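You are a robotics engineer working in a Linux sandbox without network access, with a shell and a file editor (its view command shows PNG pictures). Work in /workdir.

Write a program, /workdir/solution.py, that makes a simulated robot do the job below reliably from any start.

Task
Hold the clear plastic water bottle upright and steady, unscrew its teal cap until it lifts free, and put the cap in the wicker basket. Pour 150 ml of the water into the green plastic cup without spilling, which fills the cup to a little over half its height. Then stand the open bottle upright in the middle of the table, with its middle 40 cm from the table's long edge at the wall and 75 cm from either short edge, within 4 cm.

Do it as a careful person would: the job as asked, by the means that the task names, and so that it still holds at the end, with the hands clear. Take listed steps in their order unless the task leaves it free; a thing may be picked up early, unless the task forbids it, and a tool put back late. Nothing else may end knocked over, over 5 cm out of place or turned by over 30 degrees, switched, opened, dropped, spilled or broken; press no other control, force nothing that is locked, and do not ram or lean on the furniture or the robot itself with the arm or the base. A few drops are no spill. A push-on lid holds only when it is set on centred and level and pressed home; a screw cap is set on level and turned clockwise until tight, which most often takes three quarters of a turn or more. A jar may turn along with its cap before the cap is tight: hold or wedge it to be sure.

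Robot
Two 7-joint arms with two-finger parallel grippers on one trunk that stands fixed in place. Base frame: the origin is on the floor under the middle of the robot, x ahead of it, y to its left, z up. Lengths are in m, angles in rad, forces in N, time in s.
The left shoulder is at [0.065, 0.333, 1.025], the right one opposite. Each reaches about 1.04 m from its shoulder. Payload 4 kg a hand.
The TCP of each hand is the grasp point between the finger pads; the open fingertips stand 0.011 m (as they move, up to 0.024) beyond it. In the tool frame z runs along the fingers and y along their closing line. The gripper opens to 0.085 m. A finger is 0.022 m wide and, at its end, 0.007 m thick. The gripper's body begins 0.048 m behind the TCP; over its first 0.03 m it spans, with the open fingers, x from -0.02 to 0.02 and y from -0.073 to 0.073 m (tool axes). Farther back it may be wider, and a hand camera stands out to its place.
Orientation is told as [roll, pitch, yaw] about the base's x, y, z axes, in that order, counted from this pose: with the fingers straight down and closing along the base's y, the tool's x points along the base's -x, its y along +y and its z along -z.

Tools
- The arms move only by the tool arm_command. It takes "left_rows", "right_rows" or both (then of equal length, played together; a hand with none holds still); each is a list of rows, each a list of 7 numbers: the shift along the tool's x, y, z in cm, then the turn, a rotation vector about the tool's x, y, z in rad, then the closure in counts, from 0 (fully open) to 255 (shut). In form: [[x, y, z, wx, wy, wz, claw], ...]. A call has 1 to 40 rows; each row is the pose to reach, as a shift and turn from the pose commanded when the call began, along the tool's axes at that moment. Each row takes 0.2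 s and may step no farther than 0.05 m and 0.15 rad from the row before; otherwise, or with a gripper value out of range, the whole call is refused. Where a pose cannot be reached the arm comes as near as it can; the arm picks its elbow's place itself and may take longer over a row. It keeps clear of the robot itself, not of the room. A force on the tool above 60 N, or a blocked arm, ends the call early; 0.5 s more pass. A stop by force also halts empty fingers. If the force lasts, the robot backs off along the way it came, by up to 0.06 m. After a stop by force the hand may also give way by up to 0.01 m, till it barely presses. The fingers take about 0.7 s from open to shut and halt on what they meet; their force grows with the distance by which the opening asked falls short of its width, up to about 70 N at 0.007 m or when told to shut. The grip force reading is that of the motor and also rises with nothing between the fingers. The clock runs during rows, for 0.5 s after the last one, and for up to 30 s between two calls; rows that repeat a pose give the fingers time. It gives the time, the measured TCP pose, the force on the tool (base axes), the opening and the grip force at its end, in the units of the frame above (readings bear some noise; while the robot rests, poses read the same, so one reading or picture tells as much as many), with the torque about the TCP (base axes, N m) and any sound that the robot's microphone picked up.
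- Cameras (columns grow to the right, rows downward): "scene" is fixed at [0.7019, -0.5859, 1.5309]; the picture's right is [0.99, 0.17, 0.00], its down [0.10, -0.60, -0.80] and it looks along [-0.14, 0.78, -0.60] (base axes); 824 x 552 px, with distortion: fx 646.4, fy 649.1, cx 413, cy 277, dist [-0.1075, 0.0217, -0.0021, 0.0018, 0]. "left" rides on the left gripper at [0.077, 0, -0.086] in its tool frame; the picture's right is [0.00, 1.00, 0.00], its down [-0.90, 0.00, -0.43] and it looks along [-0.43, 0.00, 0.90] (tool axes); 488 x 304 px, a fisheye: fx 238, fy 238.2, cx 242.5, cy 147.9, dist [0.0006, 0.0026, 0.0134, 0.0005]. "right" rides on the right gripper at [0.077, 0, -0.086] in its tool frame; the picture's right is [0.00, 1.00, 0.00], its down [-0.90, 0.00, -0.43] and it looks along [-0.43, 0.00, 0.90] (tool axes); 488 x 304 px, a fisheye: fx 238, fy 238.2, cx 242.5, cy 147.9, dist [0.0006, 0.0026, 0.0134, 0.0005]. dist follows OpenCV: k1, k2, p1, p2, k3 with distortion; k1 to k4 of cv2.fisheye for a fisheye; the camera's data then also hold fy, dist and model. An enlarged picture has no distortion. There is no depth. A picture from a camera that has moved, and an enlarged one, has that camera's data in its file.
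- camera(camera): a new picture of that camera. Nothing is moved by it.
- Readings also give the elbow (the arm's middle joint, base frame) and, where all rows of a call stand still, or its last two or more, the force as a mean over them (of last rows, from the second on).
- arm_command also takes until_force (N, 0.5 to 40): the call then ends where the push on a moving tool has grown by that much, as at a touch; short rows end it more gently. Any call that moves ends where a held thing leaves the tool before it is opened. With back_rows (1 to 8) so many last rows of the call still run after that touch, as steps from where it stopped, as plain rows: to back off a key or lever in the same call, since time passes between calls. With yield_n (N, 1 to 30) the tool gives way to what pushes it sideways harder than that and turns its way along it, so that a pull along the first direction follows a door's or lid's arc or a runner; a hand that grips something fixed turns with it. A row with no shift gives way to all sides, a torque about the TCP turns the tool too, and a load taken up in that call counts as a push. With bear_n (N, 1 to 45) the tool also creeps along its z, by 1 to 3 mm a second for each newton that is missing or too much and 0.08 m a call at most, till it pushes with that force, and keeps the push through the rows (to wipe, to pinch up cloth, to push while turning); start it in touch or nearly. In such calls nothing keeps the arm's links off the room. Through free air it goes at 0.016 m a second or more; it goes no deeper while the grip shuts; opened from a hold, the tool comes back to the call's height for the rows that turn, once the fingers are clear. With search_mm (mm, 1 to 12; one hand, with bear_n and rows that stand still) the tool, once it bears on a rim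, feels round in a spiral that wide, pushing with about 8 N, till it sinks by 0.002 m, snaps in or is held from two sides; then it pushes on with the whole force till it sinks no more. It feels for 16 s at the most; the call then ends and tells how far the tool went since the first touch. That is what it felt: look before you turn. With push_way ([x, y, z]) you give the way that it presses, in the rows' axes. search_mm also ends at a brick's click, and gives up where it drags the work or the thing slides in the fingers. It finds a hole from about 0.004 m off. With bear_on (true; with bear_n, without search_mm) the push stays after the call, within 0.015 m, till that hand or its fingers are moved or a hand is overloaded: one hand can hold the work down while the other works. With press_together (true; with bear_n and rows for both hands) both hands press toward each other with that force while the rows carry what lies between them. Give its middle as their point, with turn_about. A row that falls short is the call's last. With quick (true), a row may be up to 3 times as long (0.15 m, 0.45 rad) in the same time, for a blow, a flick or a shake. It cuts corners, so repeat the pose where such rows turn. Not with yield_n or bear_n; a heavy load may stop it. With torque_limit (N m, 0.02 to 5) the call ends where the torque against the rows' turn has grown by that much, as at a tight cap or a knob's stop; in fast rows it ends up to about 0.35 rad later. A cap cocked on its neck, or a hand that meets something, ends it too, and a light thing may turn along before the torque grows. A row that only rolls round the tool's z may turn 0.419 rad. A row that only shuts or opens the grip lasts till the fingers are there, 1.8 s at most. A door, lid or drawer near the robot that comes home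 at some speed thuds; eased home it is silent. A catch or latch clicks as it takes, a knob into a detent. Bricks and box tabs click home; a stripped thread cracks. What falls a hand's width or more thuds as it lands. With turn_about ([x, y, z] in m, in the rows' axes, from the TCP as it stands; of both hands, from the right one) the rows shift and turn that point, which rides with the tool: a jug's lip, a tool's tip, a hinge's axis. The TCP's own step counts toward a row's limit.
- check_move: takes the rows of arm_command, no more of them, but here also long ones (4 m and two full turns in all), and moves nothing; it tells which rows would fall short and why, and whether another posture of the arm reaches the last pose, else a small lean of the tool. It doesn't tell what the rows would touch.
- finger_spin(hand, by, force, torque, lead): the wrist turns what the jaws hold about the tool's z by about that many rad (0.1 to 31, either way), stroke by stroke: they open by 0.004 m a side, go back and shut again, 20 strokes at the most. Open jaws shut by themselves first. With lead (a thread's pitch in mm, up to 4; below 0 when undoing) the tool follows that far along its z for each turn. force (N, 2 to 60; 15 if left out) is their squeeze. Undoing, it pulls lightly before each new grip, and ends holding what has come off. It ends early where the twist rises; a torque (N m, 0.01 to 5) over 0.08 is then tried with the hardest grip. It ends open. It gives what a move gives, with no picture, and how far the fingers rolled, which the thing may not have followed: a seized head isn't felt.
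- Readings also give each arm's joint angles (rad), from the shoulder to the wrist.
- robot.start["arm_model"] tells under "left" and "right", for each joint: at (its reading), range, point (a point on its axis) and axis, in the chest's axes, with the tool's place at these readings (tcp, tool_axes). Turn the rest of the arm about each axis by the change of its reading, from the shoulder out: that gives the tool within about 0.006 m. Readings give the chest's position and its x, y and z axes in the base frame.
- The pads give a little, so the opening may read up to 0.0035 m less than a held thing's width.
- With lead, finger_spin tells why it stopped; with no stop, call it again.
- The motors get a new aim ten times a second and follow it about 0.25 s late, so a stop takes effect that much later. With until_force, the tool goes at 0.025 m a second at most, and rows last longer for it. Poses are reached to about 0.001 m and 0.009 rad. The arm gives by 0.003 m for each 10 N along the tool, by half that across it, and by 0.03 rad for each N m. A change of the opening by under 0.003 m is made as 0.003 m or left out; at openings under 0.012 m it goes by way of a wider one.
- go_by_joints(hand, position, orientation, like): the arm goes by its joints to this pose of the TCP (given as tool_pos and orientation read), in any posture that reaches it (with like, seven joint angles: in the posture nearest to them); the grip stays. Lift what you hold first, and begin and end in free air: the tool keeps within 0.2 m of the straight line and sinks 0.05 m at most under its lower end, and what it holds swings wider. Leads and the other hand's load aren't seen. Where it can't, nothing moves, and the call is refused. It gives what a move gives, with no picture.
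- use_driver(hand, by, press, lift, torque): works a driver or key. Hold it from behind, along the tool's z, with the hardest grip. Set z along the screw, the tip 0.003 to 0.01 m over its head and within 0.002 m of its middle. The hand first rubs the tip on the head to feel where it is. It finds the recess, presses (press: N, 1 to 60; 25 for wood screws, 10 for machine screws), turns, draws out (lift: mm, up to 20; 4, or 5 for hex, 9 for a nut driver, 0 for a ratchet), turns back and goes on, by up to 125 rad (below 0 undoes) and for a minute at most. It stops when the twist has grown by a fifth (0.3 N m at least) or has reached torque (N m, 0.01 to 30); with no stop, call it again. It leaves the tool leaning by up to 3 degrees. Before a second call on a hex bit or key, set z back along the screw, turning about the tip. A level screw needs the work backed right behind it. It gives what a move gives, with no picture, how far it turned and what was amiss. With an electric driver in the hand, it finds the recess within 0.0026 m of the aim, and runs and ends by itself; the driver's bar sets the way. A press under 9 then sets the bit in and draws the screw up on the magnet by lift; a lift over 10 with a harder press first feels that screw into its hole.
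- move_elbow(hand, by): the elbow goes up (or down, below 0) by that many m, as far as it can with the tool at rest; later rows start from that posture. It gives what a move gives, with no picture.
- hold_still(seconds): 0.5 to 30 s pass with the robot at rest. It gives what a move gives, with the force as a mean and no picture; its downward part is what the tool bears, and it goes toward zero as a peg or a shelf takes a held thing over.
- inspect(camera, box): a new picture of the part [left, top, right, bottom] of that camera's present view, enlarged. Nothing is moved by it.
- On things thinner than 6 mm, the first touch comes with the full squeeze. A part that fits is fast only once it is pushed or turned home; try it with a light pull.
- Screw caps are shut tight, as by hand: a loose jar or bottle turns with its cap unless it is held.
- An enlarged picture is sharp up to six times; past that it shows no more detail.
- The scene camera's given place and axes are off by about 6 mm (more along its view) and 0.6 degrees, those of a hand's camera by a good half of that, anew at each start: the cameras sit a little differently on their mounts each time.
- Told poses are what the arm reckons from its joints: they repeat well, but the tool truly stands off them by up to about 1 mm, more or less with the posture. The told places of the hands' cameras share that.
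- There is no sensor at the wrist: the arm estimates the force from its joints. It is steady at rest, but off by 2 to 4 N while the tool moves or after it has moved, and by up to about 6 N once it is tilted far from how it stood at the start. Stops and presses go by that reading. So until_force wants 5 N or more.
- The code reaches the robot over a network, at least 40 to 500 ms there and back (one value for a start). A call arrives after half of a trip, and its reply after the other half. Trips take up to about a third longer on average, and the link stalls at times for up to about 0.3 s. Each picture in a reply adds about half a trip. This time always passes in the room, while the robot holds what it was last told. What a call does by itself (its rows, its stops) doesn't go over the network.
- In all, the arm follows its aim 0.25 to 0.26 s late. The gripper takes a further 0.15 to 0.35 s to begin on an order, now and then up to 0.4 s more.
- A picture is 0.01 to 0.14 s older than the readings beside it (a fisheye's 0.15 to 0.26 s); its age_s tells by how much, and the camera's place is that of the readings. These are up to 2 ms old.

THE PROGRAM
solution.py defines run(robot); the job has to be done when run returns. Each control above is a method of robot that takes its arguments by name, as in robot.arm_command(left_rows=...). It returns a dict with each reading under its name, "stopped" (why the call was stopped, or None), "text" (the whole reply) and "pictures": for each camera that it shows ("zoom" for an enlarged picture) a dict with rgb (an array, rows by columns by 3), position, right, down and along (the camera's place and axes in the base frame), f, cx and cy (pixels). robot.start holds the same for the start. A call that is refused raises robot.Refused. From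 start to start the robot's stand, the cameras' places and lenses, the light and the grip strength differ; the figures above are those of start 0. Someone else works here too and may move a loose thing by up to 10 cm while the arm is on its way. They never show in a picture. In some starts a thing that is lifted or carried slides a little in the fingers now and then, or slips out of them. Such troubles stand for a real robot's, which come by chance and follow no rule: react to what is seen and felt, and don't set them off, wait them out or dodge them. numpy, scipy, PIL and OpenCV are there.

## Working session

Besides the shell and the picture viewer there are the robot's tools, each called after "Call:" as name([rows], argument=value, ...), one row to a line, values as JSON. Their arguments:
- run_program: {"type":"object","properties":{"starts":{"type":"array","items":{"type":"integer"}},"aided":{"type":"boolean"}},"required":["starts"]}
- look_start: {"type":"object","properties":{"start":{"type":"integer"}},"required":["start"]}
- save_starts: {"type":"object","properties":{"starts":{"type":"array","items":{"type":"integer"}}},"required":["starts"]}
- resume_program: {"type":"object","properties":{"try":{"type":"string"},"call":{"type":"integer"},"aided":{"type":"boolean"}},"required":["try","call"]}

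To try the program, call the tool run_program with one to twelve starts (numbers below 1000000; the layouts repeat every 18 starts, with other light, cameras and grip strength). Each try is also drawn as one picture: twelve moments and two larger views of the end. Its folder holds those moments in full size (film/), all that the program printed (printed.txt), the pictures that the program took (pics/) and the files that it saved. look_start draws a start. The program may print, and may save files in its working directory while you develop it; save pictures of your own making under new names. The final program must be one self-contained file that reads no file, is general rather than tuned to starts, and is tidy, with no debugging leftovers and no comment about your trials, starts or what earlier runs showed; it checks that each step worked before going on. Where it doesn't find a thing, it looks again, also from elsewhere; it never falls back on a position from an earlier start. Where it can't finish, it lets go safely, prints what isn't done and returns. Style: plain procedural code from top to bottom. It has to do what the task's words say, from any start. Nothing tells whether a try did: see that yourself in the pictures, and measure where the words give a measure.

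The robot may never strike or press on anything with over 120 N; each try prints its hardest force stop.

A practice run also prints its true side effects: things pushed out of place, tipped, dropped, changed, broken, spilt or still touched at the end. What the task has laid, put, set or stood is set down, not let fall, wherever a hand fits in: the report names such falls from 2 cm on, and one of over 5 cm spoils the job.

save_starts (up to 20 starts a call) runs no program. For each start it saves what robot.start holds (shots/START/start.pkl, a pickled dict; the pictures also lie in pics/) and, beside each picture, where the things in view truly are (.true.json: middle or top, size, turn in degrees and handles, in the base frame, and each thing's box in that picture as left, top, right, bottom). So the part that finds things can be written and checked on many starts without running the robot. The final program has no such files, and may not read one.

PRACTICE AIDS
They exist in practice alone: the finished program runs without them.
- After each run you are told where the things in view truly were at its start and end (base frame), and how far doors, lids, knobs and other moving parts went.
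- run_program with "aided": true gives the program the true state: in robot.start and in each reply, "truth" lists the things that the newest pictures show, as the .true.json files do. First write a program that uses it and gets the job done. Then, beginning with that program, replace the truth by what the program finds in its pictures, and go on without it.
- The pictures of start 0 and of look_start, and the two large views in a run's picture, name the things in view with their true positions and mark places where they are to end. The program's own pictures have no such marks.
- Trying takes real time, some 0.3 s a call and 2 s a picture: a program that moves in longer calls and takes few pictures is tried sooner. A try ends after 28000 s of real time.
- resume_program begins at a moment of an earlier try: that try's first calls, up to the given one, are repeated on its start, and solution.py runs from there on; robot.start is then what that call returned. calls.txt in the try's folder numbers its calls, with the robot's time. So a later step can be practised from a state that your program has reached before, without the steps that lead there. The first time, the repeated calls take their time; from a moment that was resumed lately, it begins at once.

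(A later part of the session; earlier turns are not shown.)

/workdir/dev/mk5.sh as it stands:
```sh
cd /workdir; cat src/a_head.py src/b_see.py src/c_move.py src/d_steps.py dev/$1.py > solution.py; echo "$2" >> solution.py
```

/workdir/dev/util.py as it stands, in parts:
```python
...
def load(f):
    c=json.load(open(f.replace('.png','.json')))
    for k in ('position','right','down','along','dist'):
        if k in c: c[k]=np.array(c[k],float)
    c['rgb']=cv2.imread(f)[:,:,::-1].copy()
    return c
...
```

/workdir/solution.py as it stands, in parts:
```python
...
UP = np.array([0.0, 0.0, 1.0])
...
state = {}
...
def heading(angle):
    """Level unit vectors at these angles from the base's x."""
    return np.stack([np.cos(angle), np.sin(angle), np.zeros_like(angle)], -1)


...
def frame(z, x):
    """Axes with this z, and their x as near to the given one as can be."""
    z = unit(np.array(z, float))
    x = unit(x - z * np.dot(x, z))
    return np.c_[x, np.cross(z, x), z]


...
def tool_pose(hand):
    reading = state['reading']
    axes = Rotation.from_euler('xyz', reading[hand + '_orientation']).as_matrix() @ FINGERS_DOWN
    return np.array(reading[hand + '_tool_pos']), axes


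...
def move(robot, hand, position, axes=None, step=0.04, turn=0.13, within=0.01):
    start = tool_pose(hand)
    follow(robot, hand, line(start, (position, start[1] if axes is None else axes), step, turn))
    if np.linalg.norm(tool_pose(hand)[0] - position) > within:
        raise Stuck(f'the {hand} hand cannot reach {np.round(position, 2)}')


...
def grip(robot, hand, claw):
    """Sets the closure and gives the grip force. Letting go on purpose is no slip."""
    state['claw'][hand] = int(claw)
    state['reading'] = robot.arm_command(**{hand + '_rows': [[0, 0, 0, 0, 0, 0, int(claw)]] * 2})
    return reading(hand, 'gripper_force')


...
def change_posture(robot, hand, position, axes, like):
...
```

Call:
run_program(starts=[0,1,3,4,5,6,7,8,9,10,11,14], aided=true)

```text
start 0: the program ran to its end; ended at 59 s after 32 calls; force stops 0; side effects: water bottle is still touched; picture: runs/040_start0/film.png
truly, at the start (base frame, m): water bottle middle [0.67, 0.12, 0.906], turned -90.0 degrees; plastic cup middle [0.67, -0.08, 0.84], turned -90.0 degrees; wooden table top [0.85, 0.15, 0.79], turned -90.0 degrees; bottle cap middle [0.67, 0.12, 1.018], turned -90.0 degrees
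truly, at the end (base frame, m): water bottle middle [0.675, 0.121, 0.906], turned -88.0 degrees; plastic cup middle [0.67, -0.08, 0.84], turned -90.0 degrees; wooden table top [0.85, 0.15, 0.79], turned -90.0 degrees; bottle cap middle [0.675, 0.121, 1.018], turned -88.0 degrees; wicker basket middle [0.65, 0.4, 0.845], turned 0.0 degrees; lotion bottle middle [1.109, 0.057, 0.884], turned -88.0 degrees; powder bottle middle [1.111, 0.176, 0.863], turned -87.0 degrees; bottle cap middle [1.111, 0.176, 0.94], turned -87.0 degrees
[74, 72, 70, 68] 0.6 [1.5] 3.7/8 3.7/9 4.7/8 2.7/11 2.7/10 2.7/11 3.4/11 2.7/11 2.7/10 10.0/2 3.4/9 3.4/10 3.4/9 3.4/9

start 1: the program ran to its end; ended at 58 s after 32 calls; force stops 0; side effects: water bottle is still touched; picture: runs/040_start1/film.png
truly, at the start (base frame, m): water bottle middle [0.62, 0.07, 0.906], turned -90.0 degrees; plastic cup middle [0.62, -0.13, 0.84], turned -90.0 degrees; wooden table top [0.8, 0.1, 0.79], turned -90.0 degrees; bottle cap middle [0.62, 0.07, 1.018], turned -90.0 degrees; wicker basket middle [0.6, 0.35, 0.845], turned 0.0 degrees
truly, at the end (base frame, m): water bottle middle [0.621, 0.07, 0.906], turned -88.0 degrees; plastic cup middle [0.62, -0.13, 0.84], turned -90.0 degrees; wooden table top [0.8, 0.1, 0.79], turned -90.0 degrees; bottle cap middle [0.621, 0.07, 1.018], turned -88.0 degrees; wicker basket middle [0.6, 0.35, 0.845], turned 0.0 degrees; lotion bottle middle [1.059, 0.007, 0.884], turned -88.0 degrees; powder bottle middle [1.061, 0.126, 0.863], turned -87.0 degrees; bottle cap middle [1.061, 0.126, 0.94], turned -87.0 degrees
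[74, 72, 70, 68] 0.6 [1.5] 5.5/0 2.9/3 2.2/5 2.2/4 2.5/2 3.3/1 2.5/2 2.2/4 2.5/3 2.9/2 2.2/4 2.5/3 2.9/2 2.9/2

start 3: the program ran to its end; ended at 58 s after 32 calls; force stops 0; side effects: water bottle is still touched; picture: runs/040_start3/film.png
truly, at the start (base frame, m): water bottle middle [0.67, 0.12, 0.906], turned -90.0 degrees; plastic cup middle [0.67, -0.08, 0.84], turned -90.0 degrees; wooden table top [0.85, 0.15, 0.79], turned -90.0 degrees; bottle cap middle [0.67, 0.12, 1.018], turned -90.0 degrees
truly, at the end (base frame, m): water bottle middle [0.673, 0.12, 0.907], turned -88.0 degrees; plastic cup middle [0.67, -0.08, 0.84], turned -90.0 degrees; wooden table top [0.85, 0.15, 0.79], turned -90.0 degrees; bottle cap middle [0.673, 0.12, 1.019], turned -88.0 degrees; wicker basket middle [0.65, 0.4, 0.845], turned 0.0 degrees; lotion bottle middle [1.109, 0.057, 0.884], turned -88.0 degrees; powder bottle middle [1.111, 0.176, 0.863], turned -87.0 degrees; bottle cap middle [1.111, 0.176, 0.94], turned -87.0 degrees
[74, 72, 70, 68] 0.6 [1.6] 0.0/0 2.8/3 2.4/5 2.4/6 2.4/5 2.8/3 2.4/5 2.0/5 2.8/3 2.8/3 2.8/3 3.2/2 2.0/5 2.4/4

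start 4: the program ran to its end; ended at 54 s after 32 calls; force stops 0; side effects: water bottle is still touched; picture: runs/040_start4/film.png
truly, at the start (base frame, m): water bottle middle [0.62, 0.07, 0.906], turned -90.0 degrees; plastic cup middle [0.62, -0.13, 0.84], turned -90.0 degrees; wooden table top [0.8, 0.1, 0.79], turned -90.0 degrees; bottle cap middle [0.62, 0.07, 1.018], turned -90.0 degrees; wicker basket middle [0.6, 0.35, 0.845], turned 0.0 degrees
truly, at the end (base frame, m): water bottle middle [0.624, 0.071, 0.907], turned -88.0 degrees; plastic cup middle [0.62, -0.13, 0.84], turned -90.0 degrees; wooden table top [0.8, 0.1, 0.79], turned -90.0 degrees; bottle cap middle [0.624, 0.071, 1.019], turned -88.0 degrees; wicker basket middle [0.6, 0.35, 0.845], turned 0.0 degrees; lotion bottle middle [1.059, 0.007, 0.884], turned -88.0 degrees; powder bottle middle [1.061, 0.126, 0.863], turned -87.0 degrees; bottle cap middle [1.061, 0.126, 0.94], turned -87.0 degrees
[74, 72, 70, 68] 0.6 [1.4] 3.3/11 3.7/8 3.7/8 3.3/10 3.3/10 3.3/10 3.7/7 2.6/11 3.3/10 3.3/10 3.3/10 3.3/9 3.7/7 3.3/10

start 5: the program ran to its end; ended at 53 s after 32 calls; force stops 0; side effects: water bottle is still touched; picture: runs/040_start5/film.png
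truly, at the start (base frame, m): water bottle middle [0.67, 0.07, 0.906], turned -90.0 degrees; plastic cup middle [0.67, -0.13, 0.84], turned -90.0 degrees; wooden table top [0.85, 0.1, 0.79], turned -90.0 degrees; bottle cap middle [0.67, 0.07, 1.018], turned -90.0 degrees
truly, at the end (base frame, m): water bottle middle [0.672, 0.07, 0.906], turned -88.0 degrees; plastic cup middle [0.67, -0.13, 0.84], turned -90.0 degrees; wooden table top [0.85, 0.1, 0.79], turned -90.0 degrees; bottle cap middle [0.672, 0.07, 1.018], turned -88.0 degrees; wicker basket middle [0.65, 0.35, 0.845], turned 0.0 degrees; lotion bottle middle [1.109, 0.007, 0.884], turned -88.0 degrees; powder bottle middle [1.111, 0.126, 0.863], turned -87.0 degrees; bottle cap middle [1.111, 0.126, 0.94], turned -87.0 degrees
[74, 72, 70, 68] 0.6 [1.3] 4.1/7 3.2/12 2.9/10 3.5/7 2.9/11 2.9/10 2.9/10 2.9/10 3.2/7 2.9/10 2.9/10 2.9/10 2.9/10 2.9/11

start 6: the program ran to its end; ended at 19 s after 6 calls; force stops 0; side effects: water bottle broken; picture: runs/040_start6/film.png
truly, at the start (base frame, m): water bottle middle [0.67, 0.12, 0.906], turned -90.0 degrees; plastic cup middle [0.67, -0.08, 0.84], turned -90.0 degrees; wooden table top [0.85, 0.15, 0.79], turned -90.0 degrees; bottle cap middle [0.67, 0.12, 1.018], turned -90.0 degrees
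truly, at the end (base frame, m): water bottle middle [0.671, 0.12, 0.906], turned -89.0 degrees; plastic cup middle [0.67, -0.08, 0.84], turned -90.0 degrees; wooden table top [0.85, 0.15, 0.79], turned -90.0 degrees; bottle cap middle [0.671, 0.12, 1.018], turned -89.0 degrees; wicker basket middle [0.65, 0.4, 0.845], turned 0.0 degrees; lotion bottle middle [1.109, 0.057, 0.884], turned -88.0 degrees; powder bottle middle [1.111, 0.176, 0.863], turned -87.0 degrees; bottle cap middle [1.111, 0.176, 0.94], turned -87.0 degrees
[74, 72, 70, 68] 0.6 [2.4] 2.1/0CRACK

start 7: the program ran to its end; ended at 58 s after 32 calls; force stops 0; side effects: water bottle is still touched; picture: runs/040_start7/film.png
truly, at the start (base frame, m): water bottle middle [0.62, 0.07, 0.906], turned -90.0 degrees; plastic cup middle [0.62, -0.13, 0.84], turned -90.0 degrees; wooden table top [0.8, 0.1, 0.79], turned -90.0 degrees; bottle cap middle [0.62, 0.07, 1.018], turned -90.0 degrees
truly, at the end (base frame, m): water bottle middle [0.623, 0.07, 0.906], turned -88.0 degrees; plastic cup middle [0.62, -0.13, 0.84], turned -90.0 degrees; wooden table top [0.8, 0.1, 0.79], turned -90.0 degrees; bottle cap middle [0.623, 0.07, 1.018], turned -88.0 degrees; wicker basket middle [0.6, 0.35, 0.845], turned 0.0 degrees; lotion bottle middle [1.059, 0.007, 0.884], turned -88.0 degrees; powder bottle middle [1.061, 0.126, 0.863], turned -87.0 degrees; bottle cap middle [1.061, 0.126, 0.94], turned -87.0 degrees
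[74, 72, 70, 68] 0.6 [1.4] 2.9/11 2.9/11 3.2/11 3.2/10 3.2/8 3.2/9 3.2/9 3.2/8 3.2/8 3.2/8 2.9/10 2.9/10 3.7/6 2.9/11

start 8: the program ran to its end; ended at 65 s after 32 calls; force stops 0; side effects: water bottle is still touched; picture: runs/040_start8/film.png
truly, at the start (base frame, m): water bottle middle [0.67, 0.07, 0.906], turned -90.0 degrees; plastic cup middle [0.67, -0.13, 0.84], turned -90.0 degrees; wooden table top [0.85, 0.1, 0.79], turned -90.0 degrees; bottle cap middle [0.67, 0.07, 1.018], turned -90.0 degrees; wicker basket middle [0.65, 0.35, 0.845], turned 0.0 degrees
truly, at the end (base frame, m): water bottle middle [0.675, 0.072, 0.906], turned -88.0 degrees; plastic cup middle [0.67, -0.13, 0.84], turned -90.0 degrees; wooden table top [0.85, 0.1, 0.79], turned -90.0 degrees; bottle cap middle [0.675, 0.072, 1.018], turned -88.0 degrees; wicker basket middle [0.65, 0.35, 0.845], turned 0.0 degrees; lotion bottle middle [1.109, 0.007, 0.884], turned -88.0 degrees; powder bottle middle [1.111, 0.126, 0.863], turned -87.0 degrees; bottle cap middle [1.111, 0.126, 0.94], turned -87.0 degrees
[74, 72, 70, 68] 0.6 [2.3] 3.2/10 3.2/9 3.6/8 3.2/9 3.2/8 3.2/10 3.2/9 3.2/10 3.6/8 3.2/10 3.2/9 3.6/7 3.2/10 3.2/9

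start 9: the program ran to its end; ended at 60 s after 32 calls; force stops 0; side effects: water bottle is still touched; picture: runs/040_start9/film.png
truly, at the start (base frame, m): water bottle middle [0.62, 0.07, 0.906], turned -90.0 degrees; plastic cup middle [0.62, -0.13, 0.84], turned -90.0 degrees; wooden table top [0.8, 0.1, 0.79], turned -90.0 degrees; bottle cap middle [0.62, 0.07, 1.018], turned -90.0 degrees; wicker basket middle [0.6, 0.35, 0.845], turned 0.0 degrees
truly, at the end (base frame, m): water bottle middle [0.625, 0.072, 0.906], turned -87.0 degrees; plastic cup middle [0.62, -0.13, 0.84], turned -90.0 degrees; wooden table top [0.8, 0.1, 0.79], turned -90.0 degrees; bottle cap middle [0.625, 0.072, 1.018], turned -87.0 degrees; wicker basket middle [0.6, 0.35, 0.845], turned 0.0 degrees; lotion bottle middle [1.059, 0.007, 0.884], turned -88.0 degrees; powder bottle middle [1.061, 0.126, 0.863], turned -87.0 degrees; bottle cap middle [1.061, 0.126, 0.94], turned -87.0 degrees
[74, 72, 70, 68] 0.6 [1.6] 1.2/34 1.5/1 1.5/1 1.5/1 1.5/1 1.5/1 1.5/1 1.5/1 1.5/1 1.5/1 1.5/1 1.5/2 1.5/1 1.5/2

start 10: the program crashed; ended at 0 s after 1 calls; force stops 0; side effects: none; picture: runs/040_start10/film.png
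truly, at the start (base frame, m): water bottle middle [0.67, 0.07, 0.906], turned -90.0 degrees; plastic cup middle [0.67, -0.13, 0.84], turned -90.0 degrees; wooden table top [0.85, 0.1, 0.79], turned -90.0 degrees; bottle cap middle [0.67, 0.07, 1.018], turned -90.0 degrees
truly, at the end (base frame, m): water bottle middle [0.67, 0.07, 0.906], turned -90.0 degrees; plastic cup middle [0.67, -0.13, 0.84], turned -90.0 degrees; wooden table top [0.85, 0.1, 0.79], turned -90.0 degrees; bottle cap middle [0.67, 0.07, 1.018], turned -90.0 degrees
Traceback (most recent call last):
  File "solution.py", line 860, in run
    change_posture(robot, 'right', [0.49, 0.0, 0.79 + 0.37], frame(heading(0.2), UP), like=[0.6, 0.4, -0.4, 2.4, -0.6, -1.4, 0.3])
    ~~~~~~~~~~~~~~^^^^^^^^^^^^^^^^^^^^^^^^^^^^^^^^^^^^^^^^^^^^^^^^^^^^^^^^^^^^^^^^^^^^^^^^^^^^^^^^^^^^^^^^^^^^^^^^^^^^^^^^^^^^^^^^
  File "solution.py", line 392, in change_posture
    state['reading'] = robot.go_by_joints(hand=hand, position=np.array(position, float).tolist(),
                       ~~~~~~~~~~~~~~~~~~^^^^^^^^^^^^^^^^^^^^^^^^^^^^^^^^^^^^^^^^^^^^^^^^^^^^^^^^
Refused: it found no way there; nothing moved

start 11: the program ran to its end; ended at 54 s after 32 calls; force stops 0; side effects: water bottle is still touched; picture: runs/040_start11/film.png
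truly, at the start (base frame, m): water bottle middle [0.62, 0.07, 0.906], turned -90.0 degrees; plastic cup middle [0.62, -0.13, 0.84], turned -90.0 degrees; wooden table top [0.8, 0.1, 0.79], turned -90.0 degrees; bottle cap middle [0.62, 0.07, 1.018], turned -90.0 degrees; wicker basket middle [0.6, 0.35, 0.845], turned 0.0 degrees
truly, at the end (base frame, m): water bottle middle [0.623, 0.07, 0.906], turned -88.0 degrees; plastic cup middle [0.62, -0.13, 0.84], turned -90.0 degrees; wooden table top [0.8, 0.1, 0.79], turned -90.0 degrees; bottle cap middle [0.623, 0.07, 1.018], turned -88.0 degrees; wicker basket middle [0.6, 0.35, 0.845], turned 0.0 degrees; lotion bottle middle [1.059, 0.007, 0.884], turned -88.0 degrees; bottle cap middle [1.061, 0.126, 0.94], turned -87.0 degrees; powder bottle middle [1.061, 0.126, 0.863], turned -87.0 degrees
[74, 72, 70, 68] 0.6 [1.4] 3.6/9 3.3/10 3.3/10 3.3/10 3.3/8 3.6/7 3.3/10 3.6/7 3.6/7 3.3/10 3.3/8 3.3/10 3.3/8 2.7/9

start 14: the program ran to its end; ended at 33 s after 14 calls; force stops 0; side effects: water bottle broken; picture: runs/040_start14/film.png
truly, at the start (base frame, m): water bottle middle [0.67, 0.07, 0.906], turned -90.0 degrees; plastic cup middle [0.67, -0.13, 0.84], turned -90.0 degrees; wooden table top [0.85, 0.1, 0.79], turned -90.0 degrees; bottle cap middle [0.67, 0.07, 1.018], turned -90.0 degrees
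truly, at the end (base frame, m): water bottle middle [0.672, 0.07, 0.906], turned -88.0 degrees; plastic cup middle [0.67, -0.13, 0.84], turned -90.0 degrees; wooden table top [0.85, 0.1, 0.79], turned -90.0 degrees; bottle cap middle [0.672, 0.07, 1.018], turned -88.0 degrees; wicker basket middle [0.65, 0.35, 0.845], turned 0.0 degrees; lotion bottle middle [1.109, 0.007, 0.884], turned -88.0 degrees; powder bottle middle [1.111, 0.126, 0.863], turned -87.0 degrees; bottle cap middle [1.111, 0.126, 0.94], turned -87.0 degrees
[74, 72, 70, 68] 0.6 [2.7] 3.3/11 3.3/10 3.3/9 3.3/8 -2.0/0CRACK
```

```bash
cd /workdir; cat > dev/x9.py <<'EOF'

def run(robot):
    import pickle
    T = {t['name']: t for t in robot.start['truth']}
    b = np.array(T['water bottle']['centre']); b[2] = 0.79
    state.update(claw={'left': 0, 'right': 0}, mount={}, table=np.array([0.85, 0.1, 0.79]), reading=robot.start)
    along = heading(YAW); axes = frame(along, UP)
    change_posture(robot, 'right', [0.49, 0.0, 0.79 + 0.37], frame(heading(0.2), UP), like=[0.6, 0.4, -0.4, 2.4, -0.6, -1.4, 0.3])
    move(robot, 'right', b - 0.09 * along + 0.3 * UP, axes)
    move(robot, 'right', b - 0.09 * along + Z * UP, axes)
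    move(robot, 'right', b + (Z + 0.002) * UP, axes, step=0.015)
    fmt = lambda r: f"t={r['time_s']} {r['right_gripper_width'] * 1000:.1f}/{r['right_gripper_force']:.0f}" + ('CRACK' if 'crack' in r['text'] else '') + ('S' if r['stopped'] else '')
    print(fmt(state['reading']))
    r = robot.arm_command(right_rows=[[-0.2, 0, 0, 0, 0, 0, C]])
    print(r['text'][:1500])
    print(fmt(r))
    pics = []
    for i in range(NP):
        r = robot.camera(camera='right')
        if i == 0: print(r['text'][:600], list(r), list(r['pictures']['right']))
        pics.append(r['pictures']['right'])
    print(fmt(robot.hold_still(seconds=0.5)))
    print(fmt(robot.hold_still(seconds=0.5)))
    pickle.dump(pics, open('seq.pkl', 'wb'))
EOF
sh dev/mk5.sh x9 "YAW=0.3; Z=0.168; C=76; NP=14"; python3 -m py_compile solution.py && echo ok
```

```text
ok
```

Call:
run_program(starts=[2,13,4], aided=true)

```text
start 2: the program ran to its end; ended at 21 s after 21 calls; force stops 0; side effects: water bottle is still touched; picture: runs/041_start2/film.png
truly, at the start (base frame, m): water bottle middle [0.67, 0.07, 0.906], turned -90.0 degrees; plastic cup middle [0.67, -0.13, 0.84], turned -90.0 degrees; wooden table top [0.85, 0.1, 0.79], turned -90.0 degrees; bottle cap middle [0.67, 0.07, 1.018], turned -90.0 degrees; wicker basket middle [0.65, 0.35, 0.845], turned 0.0 degrees
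truly, at the end (base frame, m): water bottle middle [0.67, 0.07, 0.906], turned -90.0 degrees; plastic cup middle [0.67, -0.13, 0.84], turned -90.0 degrees; wooden table top [0.85, 0.1, 0.79], turned -90.0 degrees; bottle cap middle [0.67, 0.07, 1.018], turned -90.0 degrees; wicker basket middle [0.65, 0.35, 0.845], turned 0.0 degrees; bottle cap middle [1.109, 0.007, 0.975], turned -88.0 degrees; bottle cap middle [1.111, 0.126, 0.94], turned -87.0 degrees
t=15.6 85.3/0
time_s: 17.6
left_tool_pos: [0.4184, 0.1895, 1.1344]
left_orientation: [0.002, 0.002, 0.0]
left_ft_force: [-0.5, -0.4, 0.5]
left_moment: [0.22, -0.08, 0.03]
left_gripper_width: 0.0853
left_gripper_force: 0.0
left_joint angles: [-0.201, 0.241, -0.761, 1.368, 0.166, 1.599, 2.602]
left_elbow: [0.1531, 0.356, 1.434]
right_tool_pos: [0.6706, 0.0695, 0.9593]
right_orientation: [-2.756, 1.571, 0.684]
right_ft_force: [-1.6, -4.7, 1.8]
right_moment: [0.13, -0.1, 0.53]
right_gripper_width: 0.0595
right_gripper_force: 10.0
right_joint angles: [0.71, 0.986, -0.087, 1.866, -0.471, -1.344, 0.195]
right_elbow: [0.329, -0.1052, 1.258]
right joints allow a turn about the tool's z of: [5.061, -5.411]
chest position: [-0.0001, 0.0001, 1.0249]
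chest axes: [[1.0, 0.0, 0.0001], [0.0, 1.0, 0.0], [-0.0001, 0.0, 1.0]]
t=17.6 59.5/10
taken ['stopped', 'text', 'taken', 'truth', 'pictures'] ['position', 'right', 'down', 'along', 'f', 'cx', 'cy', 'fy', 'dist', 'model', 'age_s', 'rgb']
t=20.2 59.5/10
t=21.3 59.5/10

start 13: the program ran to its end; ended at 23 s after 21 calls; force stops 0; side effects: water bottle broken; picture: runs/041_start13/film.png
truly, at the start (base frame, m): water bottle middle [0.62, 0.07, 0.906], turned -90.0 degrees; plastic cup middle [0.62, -0.13, 0.84], turned -90.0 degrees; wooden table top [0.8, 0.1, 0.79], turned -90.0 degrees; bottle cap middle [0.62, 0.07, 1.018], turned -90.0 degrees
truly, at the end (base frame, m): water bottle middle [0.62, 0.07, 0.906], turned -89.0 degrees; plastic cup middle [0.62, -0.13, 0.84], turned -90.0 degrees; wooden table top [0.8, 0.1, 0.79], turned -90.0 degrees; bottle cap middle [0.62, 0.07, 1.018], turned -89.0 degrees; wicker basket middle [0.6, 0.35, 0.845], turned 0.0 degrees; bottle cap middle [1.059, 0.007, 0.975], turned -88.0 degrees; bottle cap middle [1.061, 0.126, 0.94], turned -87.0 degrees
t=15.2 85.2/0
time_s: 16.6
left_tool_pos: [0.3488, 0.1414, 1.1937]
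left_orientation: [0.0, 0.0, 0.0]
left_ft_force: [0.0, -1.2, -0.4]
left_moment: [0.14, 0.1, 0.05]
left_gripper_width: 0.0852
left_gripper_force: 0.1
left_joint angles: [0.588, 0.086, 0.016, 1.297, -0.002, 1.759, 2.569]
left_elbow: [0.093, 0.3151, 1.4438]
right_tool_pos: [0.6198, 0.0692, 0.9587]
right_orientation: [2.457, 1.569, -0.382]
right_ft_force: [1.6, 0.9, 0.4]
right_moment: [-0.06, 0.27, -0.34]
right_gripper_width: 0.056
right_gripper_force: 41.4
right_joint angles: [0.787, 0.965, -0.099, 1.984, -0.545, -1.45, 0.173]
right_elbow: [0.3078, -0.0892, 1.265]
right joints allow a turn about the tool's z of: [5.061, -5.411]
chest position: [-0.0001, -0.0001, 1.0248]
chest axes: [[1.0, 0.0, 0.0], [0.0, 1.0, 0.0], [0.0, 0.0, 1.0]]
t=16.6 56.0/41
taken ['stopped', 'text', 'taken', 'truth', 'pictures'] ['position', 'right', 'down', 'along', 'f', 'cx', 'cy', 'fy', 'dist', 'model', 'age_s', 'rgb']
t=21.9 60.4/0
t=23.1 60.4/0

start 4: the program ran to its end; ended at 20 s after 21 calls; force stops 0; side effects: water bottle is still touched; picture: runs/041_start4/film.png
truly, at the start (base frame, m): water bottle middle [0.62, 0.07, 0.906], turned -90.0 degrees; plastic cup middle [0.62, -0.13, 0.84], turned -90.0 degrees; wooden table top [0.8, 0.1, 0.79], turned -90.0 degrees; bottle cap middle [0.62, 0.07, 1.018], turned -90.0 degrees; wicker basket middle [0.6, 0.35, 0.845], turned 0.0 degrees
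truly, at the end (base frame, m): water bottle middle [0.62, 0.07, 0.907], turned -90.0 degrees; plastic cup middle [0.62, -0.13, 0.84], turned -90.0 degrees; wooden table top [0.8, 0.1, 0.79], turned -90.0 degrees; bottle cap middle [0.62, 0.07, 1.018], turned -90.0 degrees; wicker basket middle [0.6, 0.35, 0.845], turned 0.0 degrees; bottle cap middle [1.059, 0.007, 0.975], turned -88.0 degrees; bottle cap middle [1.061, 0.126, 0.94], turned -87.0 degrees
t=14.8 85.1/0
time_s: 16.0
left_tool_pos: [0.3977, 0.231, 1.1341]
left_orientation: [0.002, -0.003, 0.004]
left_ft_force: [-0.4, 1.0, -0.7]
left_moment: [-0.28, -0.08, -0.01]
left_gripper_width: 0.0851
left_gripper_force: 0.1
left_joint angles: [-0.724, 0.321, -1.386, 1.457, 0.319, 1.618, 2.503]
left_elbow: [0.148, 0.422, 1.4259]
right_tool_pos: [0.6195, 0.0699, 0.9588]
right_orientation: [-0.072, 1.571, -2.911]
right_ft_force: [-0.4, -0.5, 0.0]
right_moment: [0.04, -0.33, 0.21]
right_gripper_width: 0.0598
right_gripper_force: 9.0
right_joint angles: [0.782, 0.963, -0.108, 1.984, -0.546, -1.447, 0.178]
right_elbow: [0.3091, -0.091, 1.2661]
right joints allow a turn about the tool's z of: [5.061, -5.411]
chest position: [-0.0, 0.0002, 1.0248]
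chest axes: [[1.0, 0.0, 0.0001], [0.0, 1.0, 0.0], [-0.0001, 0.0, 1.0]]
t=16.0 59.8/9
taken ['stopped', 'text', 'taken', 'truth', 'pictures'] ['position', 'right', 'down', 'along', 'f', 'cx', 'cy', 'fy', 'dist', 'model', 'age_s', 'rgb']
t=18.5 59.8/9
t=19.6 59.8/9
```

```bash
cd /workdir; cat > dev/seq.py <<'EOF'
import pickle, sys, numpy as np, cv2
from PIL import Image
for d in sys.argv[1:]:
    pics = pickle.load(open(d + '/seq.pkl', 'rb'))
    ims = [p['rgb'] for p in pics]
    print(d, [p['age_s'] for p in pics])
    ref = ims[-1].astype(np.float32).mean(2)
    out = []
    for im in ims:
        g = im.astype(np.float32).mean(2); o = []
        for (x0, x1) in ((135, 200), (285, 350)):
            t = ref[215:260, x0:x1]
            r = cv2.matchTemplate(g[212:263, x0 - 15:x1 + 15], t, cv2.TM_CCOEFF_NORMED).max(0)
            k = int(np.clip(r.argmax(), 1, len(r) - 2)); o.append(k - 15 + 0.5 * (r[k - 1] - r[k + 1]) / (r[k - 1] - 2 * r[k] + r[k + 1]))
        out.append((o[1] - o[0]) * 0.105 / 238 * 1000)
    print(np.round(out, 1))
Image.fromarray(np.concatenate([ims[0], ims[-1]], 1)).resize((1464, 456)).save('/tmp/s.png')
EOF
python3 dev/seq.py runs/041_start2 runs/041_start4 runs/041_start13
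```

```text
runs/041_start2 [0.185, 0.185, 0.162, 0.181, 0.158, 0.168, 0.178, 0.154, 0.164, 0.164, 0.174, 0.184, 0.183, 0.183]
[-0.  0. -0. -0. -0. -0. -0. -0. -0. -0. -0. -0. -0. -0.]
runs/041_start4 [0.201, 0.211, 0.211, 0.211, 0.212, 0.212, 0.189, 0.189, 0.199, 0.21, 0.187, 0.21, 0.21, 0.187]
[-0.  0. -0. -0.  0. -0. -0. -0. -0. -0. -0. -0. -0. -0.]
runs/041_start13 [0.171, 0.184, 0.184, 0.164, 0.177, 0.167, 0.181, 0.167, 0.181, 0.194, 0.171, 0.184, 0.194, 0.184]
[-5.8 -1.8 -0.  -0.  -0.  -0.  -0.  -0.  -0.  -0.  -0.  -0.  -0.  -0. ]
```

View /tmp/s.png

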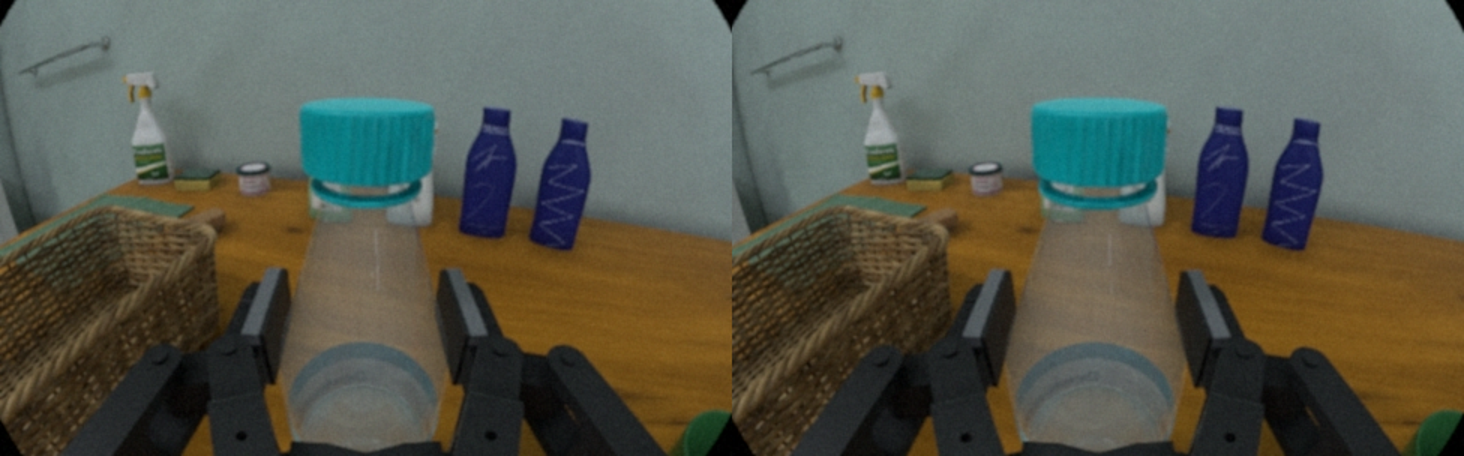

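```bash
cd /workdir; for s in 12 15 18; do echo == $s; grep -n -A22 '>> twist_cap_off' runs/028_start$s/log.txt | cut -c1-330 | sed -e 's/q=\[[^]]*\]//' -e 's/cap=.*\]//' | head -34; done
```

```text
== 12
== 15
43:>> twist_cap_off
44-  #32 57.6 arm l n=2 p=[0.594, 0.091, 1.0847] c=100 w=0.0524 g=0.1 F=[1.66, -3.2, 0.35] Mz=-0.17  B=[0.598, 0.093, 0.907] tilt=0 yaw=-91.0 inR=[18.  0.  3.]   
45-  #33 59.3 arm l n=5 p=[0.5979, 0.093, 1.0542] c=100 w=0.0524 g=0.2 F=[1.2, -2.3, 3.1] Mz=-0.23  B=[0.598, 0.093, 0.907] tilt=0 yaw=-91.0 inR=[18.  0.  3.]   
46-  #34 61.2 arm l n=6 p=[0.5978, 0.0928, 1.0341] c=100 w=0.0524 g=0.0 F=[1.4, -1.8, 1.3] Mz=-0.17  B=[0.598, 0.093, 0.907] tilt=0 yaw=-91.0 inR=[18.  0.  3.]   
47-  #35 63.0 arm l n=2 p=[0.5977, 0.0927, 1.0345] c=255 w=0.0324 g=59.6 F=[1.64, -2.34, 2.24] Mz=-0.15  B=[0.598, 0.093, 0.907] tilt=0 yaw=-91.0 inR=[18.  0.  3.]   
48-  #36 64.0 arm l n=2 p=[0.5978, 0.0928, 1.0344] c=255 w=0.0324 g=60.0 F=[1.7, -1.9, 6.6] Mz=-0.16  B=[0.598, 0.093, 0.907] tilt=0 yaw=-91.0 inR=[18.  0.  3.]   
49-  #37 68.2 arm l n=14 p=[0.597, 0.093, 1.0346] c=255 w=0.0324 g=60.1 F=[-0.5, -2.5, 3.7] Mz=-0.14  B=[0.597, 0.093, 0.907] tilt=0 yaw=-60.0 inR=[19.  1.  3.]   stopped in row 14 (right hand): the held thing left the tool; the commanded
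== 18
43:>> twist_cap_off
44-  #32 58.8 arm l n=2 p=[0.6162, 0.1528, 1.0868] c=100 w=0.0524 g=0.0 F=[-0.49, -0.64, -0.15] Mz=-0.01  B=[0.616, 0.152, 0.906] tilt=0 yaw=-91.0 inR=[16.  1.  0.]   
45-  #33 60.5 arm l n=5 p=[0.6178, 0.1533, 1.0548] c=100 w=0.0524 g=0.0 F=[-0.3, -0.8, 1.8] Mz=-0.2  B=[0.616, 0.152, 0.906] tilt=0 yaw=-91.0 inR=[16.  1.  0.]   
46-  #34 62.4 arm l n=6 p=[0.6175, 0.1525, 1.0366] c=100 w=0.0524 g=0.1 F=[0.0, -1.2, -0.3] Mz=-0.09  B=[0.616, 0.152, 0.906] tilt=0 yaw=-91.0 inR=[16.  1.  0.]   
47-  #35 64.2 arm l n=2 p=[0.6183, 0.1526, 1.0375] c=255 w=0.0324 g=76.7 F=[-0.24, -0.49, 1.03] Mz=0.04  B=[0.616, 0.152, 0.907] tilt=0 yaw=-90.0 inR=[17.  1.  0.]   
48-  #36 65.3 arm l n=2 p=[0.6181, 0.1526, 1.0375] c=255 w=0.0324 g=76.8 F=[-0.4, 0.1, 5.6] Mz=0.03  B=[0.616, 0.152, 0.907] tilt=0 yaw=-90.0 inR=[17.  1.  0.]   
49-  #37 68.8 arm l n=14 p=[0.6176, 0.1517, 1.0372] c=255 w=0.0324 g=76.8 F=[-2.8, -0.1, 6.3] Mz=-0.44  B=[0.616, 0.15, 0.906] tilt=0 yaw=-59.0 inR=[16.  1. -1.]   
50-  #38 71.4 arm l n=2 p=[0.6174, 0.1522, 1.0373] c=0 w=0.0852 g=0.0 F=[-0.57, -1.79, -0.8] Mz=-0.07  B=[0.614, 0.152, 0.906] tilt=0 yaw=-60.0 inR=[16.  1. -2.]   
51-  #39 72.5 arm l n=2 p=[0.6177, 0.1524, 1.0829] c=0 w=0.0852 g=0.0 F=[-0.2, -1.4, -0.9] Mz=-0.09  B=[0.614, 0.152, 0.907] tilt=0 yaw=-60.0 inR=[17.  1. -2.]   
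52->> take_bottle
53-  #40 74.1 arm r n=2 p=[0.6158, 0.1526, 0.8899] c=0 w=0.0852 g=0.0 F=[4.22, -3.22, 1.07] Mz=0.74  B=[0.614, 0.152, 0.906] tilt=0 yaw=-60.0 inR=[16.  0. -2.]   
54-  #41 fit_label -> (array([0.614 , 0.1517, 0.7905]), np.float32(0.06440325)) cpu=0.05
55-  #42 75.4 arm r n=1 p=[0.6132, 0.1519, 0.8897] c=0 w=0.0852 g=0.1 F=[4.3, -2.5, -0.2] Mz=0.45  B=[0.614, 0.152, 0.906] tilt=0 yaw=-60.0 inR=[16.  0.  1.]   
56-  #43 77.0 arm r n=2 p=[0.6133, 0.1523, 0.8901] c=68 w=0.0632 g=7.7 F=[4.52, -2.57, -0.07] Mz=0.53  B=[0.615, 0.152, 0.907] tilt=0 yaw=-60.0 inR=[17.  1.  2.]   
57->> sight_cap
58-  #44 78.1 arm l n=2 p=[0.6182, 0.1527, 1.1196] c=0 w=0.0852 g=0.1 F=[-0.5, -1.8, -1.6] Mz=-0.11  B=[0.615, 0.152, 0.907] tilt=0 yaw=-60.0 inR=[17.  1.  2.]   
59-  #45 85.4 go_ l n=0 p=[0.4499, 0.2497, 1.21] c=0 w=0.0852 g=0.1 F=[0.7, -2.3, -0.3] Mz=-0.04  B=[0.615, 0.152, 0.906] tilt=0 yaw=-60.0 inR=[16.  1.  2.]   
60-  #46 87.9 arm l n=9 p=[0.6137, 0.1515, 1.0858] c=0 w=0.0852 g=0.1 F=[-1.5, 0.1, -1.2] Mz=0.16  B=[0.615, 0.151, 0.906] tilt=0 yaw=-60.0 inR=[16.  2.  1.]   
61-  #48 fit_cap -> (array([0.6171, 0.1513, 1.0275]), np.float32(0.3747316)) cpu=0.02
62-  #49 90.9 arm l n=5 p=[0.6134, 0.1513, 1.0863] c=0 w=0.0852 g=0.1 F=[0.2, -0.6, 0.9] Mz=0.07  B=[0.615, 0.151, 0.906] tilt=0 yaw=-60.0 inR=[16.  1.  1.]   
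63-  #50 93.2 arm l n=5 p=[0.6141, 0.1518, 1.0857] c=0 w=0.0852 g=0.1 F=[-1.4, -2.4, 0.5] Mz=-0.08  B=[0.615, 0.151, 0.906] tilt=0 yaw=-60.0 inR=[16.  1.  1.]   
64-  #52 fit_cap -> (array([0.6124, 0.1524, 1.0323]), np.float32(0.3494097)) cpu=0.02
65:>> twist_cap_off
66-  #53 95.7 arm l n=2 p=[0.6142, 0.1517, 1.0869] c=100 w=0.052 g=0.1 F=[-1.93, -2.06, 0.74] Mz=0.06  B=[0.615, 0.151, 0.906] tilt=0 yaw=-60.0 inR=[16.  1.  1.]   
67-  #54 97.4 arm l n=5 p=[0.6154, 0.1522, 1.0558] c=100 w=0.052 g=0.1 F=[-1.3, -1.6, 1.1] Mz=0.05  B=[0.615, 0.151, 0.906] tilt=0 yaw=-60.0 inR=[16.  1.  1.]   
68-  #55 99.3 arm l n=6 p=[0.6165, 0.1516, 1.036] c=100 w=0.052 g=0.1 F=[1.4, -1.6, 0.5] Mz=0.07  B=[0.615, 0.151, 0.906] tilt=0 yaw=-60.0 inR=[16.  1.  1.]   
69-  #56 101.0 arm l n=2 p=[0.6165, 0.1518, 1.0362] c=255 w=0.0324 g=73.4 F=[1.47, -1.47, 0.43] Mz=0.06  B=[0.615, 0.151, 0.907] tilt=0 yaw=-60.0 inR=[17.  1.  1.]   
70-  #57 102.2 arm l n=2 p=[0.6164, 0.1518, 1.0361] c=255 w=0.0324 g=73.5 F=[1.3, -1.2, 7.2] Mz=-0.01  B=[0.615, 0.151, 0.906] tilt=0 yaw=-60.0 inR=[16.  1.  1.]   
71-  #58 103.8 arm l n=14 p=[0.616, 0.152, 1.0362] c=255 w=0.0324 g=74.0 F=[0.3, -1.3, 1.0] Mz=0.14  B=[0.614, 0.152, 0.906] tilt=0 yaw=-55.0 inR=[16.  1.  1.]   stopped in row 3 (right hand): the held thing left the tool; the commanded 
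```

```bash
cd /workdir; tail -12 runs/028_start12/log.txt | cut -c1-330 | sed -e 's/q=\[[^]]*\]//' -e 's/cap=.*\]//'; ls runs/028_start12; grep -rh "left the tool" runs/*/calls.txt | sort | uniq -c | head; head -30 runs/028_start12/calls.txt | cut -c1-200
```

```text
  #9 find_bottle -> [0.6653 0.0741 0.7956] cpu=0.03
  #9 fit_label -> (array([0.6663, 0.0743, 0.794 ]), np.float32(0.062489577)) cpu=0.05
  #10 30.3 arm r n=4 p=[0.5989, 0.0568, 0.8934] c=0 w=0.0853 g=0.2 F=[1.1, -0.7, -0.9] Mz=-0.09  B=[0.67, 0.07, 0.906] tilt=0 yaw=-90.0 inR=[13.  5. 72.]   
  #11 find_bottle -> [0.6663 0.0743 0.794 ] cpu=0.02
  #11 fit_label -> (array([0.6678, 0.0743, 0.7913]), np.float32(0.10229895)) cpu=0.04
  #12 32.2 arm r n=2 p=[0.6094, 0.0586, 0.8917] c=0 w=0.0853 g=0.1 F=[1.0, -2.7, -1.4] Mz=0.21  B=[0.67, 0.07, 0.906] tilt=0 yaw=-90.0 inR=[14.  4. 62.]   
  #13 34.4 arm r n=7 p=[0.6683, 0.0745, 0.8907] c=0 w=0.0853 g=0.2 F=[1.2, -1.7, -1.0] Mz=0.09  B=[0.67, 0.07, 0.906] tilt=0 yaw=-90.0 inR=[15.  5.  1.]   
  #14 fit_label -> (array([0.6685, 0.0738, 0.7913]), np.float32(0.08931895)) cpu=0.04
  #15 36.1 arm r n=1 p=[0.6677, 0.0741, 0.892] c=0 w=0.0853 g=0.1 F=[2.3, -0.6, -0.9] Mz=-0.15  B=[0.67, 0.07, 0.906] tilt=0 yaw=-90.0 inR=[14.  5.  1.]   
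  #16 37.7 arm r n=2 p=[0.668, 0.0736, 0.8924] c=68 w=0.0637 g=8.2 F=[1.85, -1.45, -0.2] Mz=-0.09  B=[0.671, 0.073, 0.907] tilt=1 yaw=-89.0 inR=[15.  1.  3.]   
>> carry_bottle
  #17 39.4 arm r n=2 p=[0.668, 0.0732, 0.908] c=68 w=0.0637 g=7.6 F=[2.2, -0.6, -4.7] Mz=-0.16  B=[0.671, 0.073, 0.922] tilt=0 yaw=-90.0 inR=[14.  1.  3.]   stopped in row 2 (right hand): the held thing left the tool; the commanded 
calls.txt
d_001_mount_error.pkl
d_002_mount_error.pkl
d_004_find_basket.pkl
d_004_find_bottle.pkl
d_004_find_cap.pkl
d_004_find_cup.pkl
d_004_find_table.pkl
d_009_find_bottle.pkl
d_009_fit_label.pkl
d_011_find_bottle.pkl
d_011_fit_label.pkl
d_014_fit_label.pkl
film
film.png
log.txt
pics
printed.txt
solution.py
1 0.2 s camera
2 0.9 s camera
3 12.3 s go_by_joints
4 12.7 s camera
5 22.9 s go_by_joints
6 24.2 s arm_command
7 25.9 s arm_command
8 28.0 s arm_command
9 28.3 s camera
10 30.3 s arm_command
11 30.6 s camera
12 32.2 s arm_command
13 34.4 s arm_command
14 34.8 s camera
15 36.1 s arm_command
16 37.7 s arm_command
17 39.4 s arm_command
```

```bash
cd /workdir; cat > dev/x10.py <<'EOF'

def run(robot):
    T = {t['name']: t for t in robot.start['truth']}
    b = np.array(T['water bottle']['centre']); b[2] = 0.79
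    state.update(claw={'left': 0, 'right': 0}, mount={}, table=np.array([0.85, 0.1, 0.79]), reading=robot.start)
    along = heading(0.3); axes = frame(along, UP)
    move(robot, 'left', tool_pose('left')[0] + [0, 0.2, 0.05], within=0.2)
    change_posture(robot, 'right', [0.49, 0.0, 0.79 + 0.37], frame(heading(0.2), UP), like=[0.6, 0.4, -0.4, 2.4, -0.6, -1.4, 0.3])
    move(robot, 'right', b - 0.09 * along + 0.3 * UP, axes)
    move(robot, 'right', b - 0.09 * along + 0.1 * UP, axes)
    move(robot, 'right', b + 0.1 * UP, axes, step=0.015)
    def go(c):
        grip(robot, 'right', c); r = state['reading']
        return f"{r['right_gripper_width'] * 1000 - 60:.1f}/{r['right_gripper_force']:.0f}" + ('CRACK' if 'crack' in r['text'] else '') + ('S' if r['stopped'] else '')
    def bottle():
        return [x for x in state['reading']['truth'] if x['name'] == 'water bottle'][0]
    out = []
    for off in OFFS:
        t = bottle(); flat = (t['yaw'] + 105 - 5) % 30 + 5
        yaw = (flat + off - 2) % 30 + 2
        move(robot, 'right', np.r_[t['centre'][:2], 0.89] + SIDE * np.cross(UP, along), frame(heading(np.radians(yaw)), UP), step=0.015)
        o = [go(c) for c in SEQ]
        out.append(f"{off}:" + '>'.join(o) + f"({bottle()['yaw'] - t['yaw']:+.0f})")
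        if 'CRACK' in out[-1] or 'CRACK' in go(0): break
    print(' '.join(out))
EOF
sh dev/mk5.sh x10 "OFFS=[0,3,-3,6,-6,9,-9,12,-12,15,15,15,6,9,12,0]; SEQ=[68]; SIDE=0.002"; python3 -m py_compile solution.py && echo ok
```

```text
ok
```

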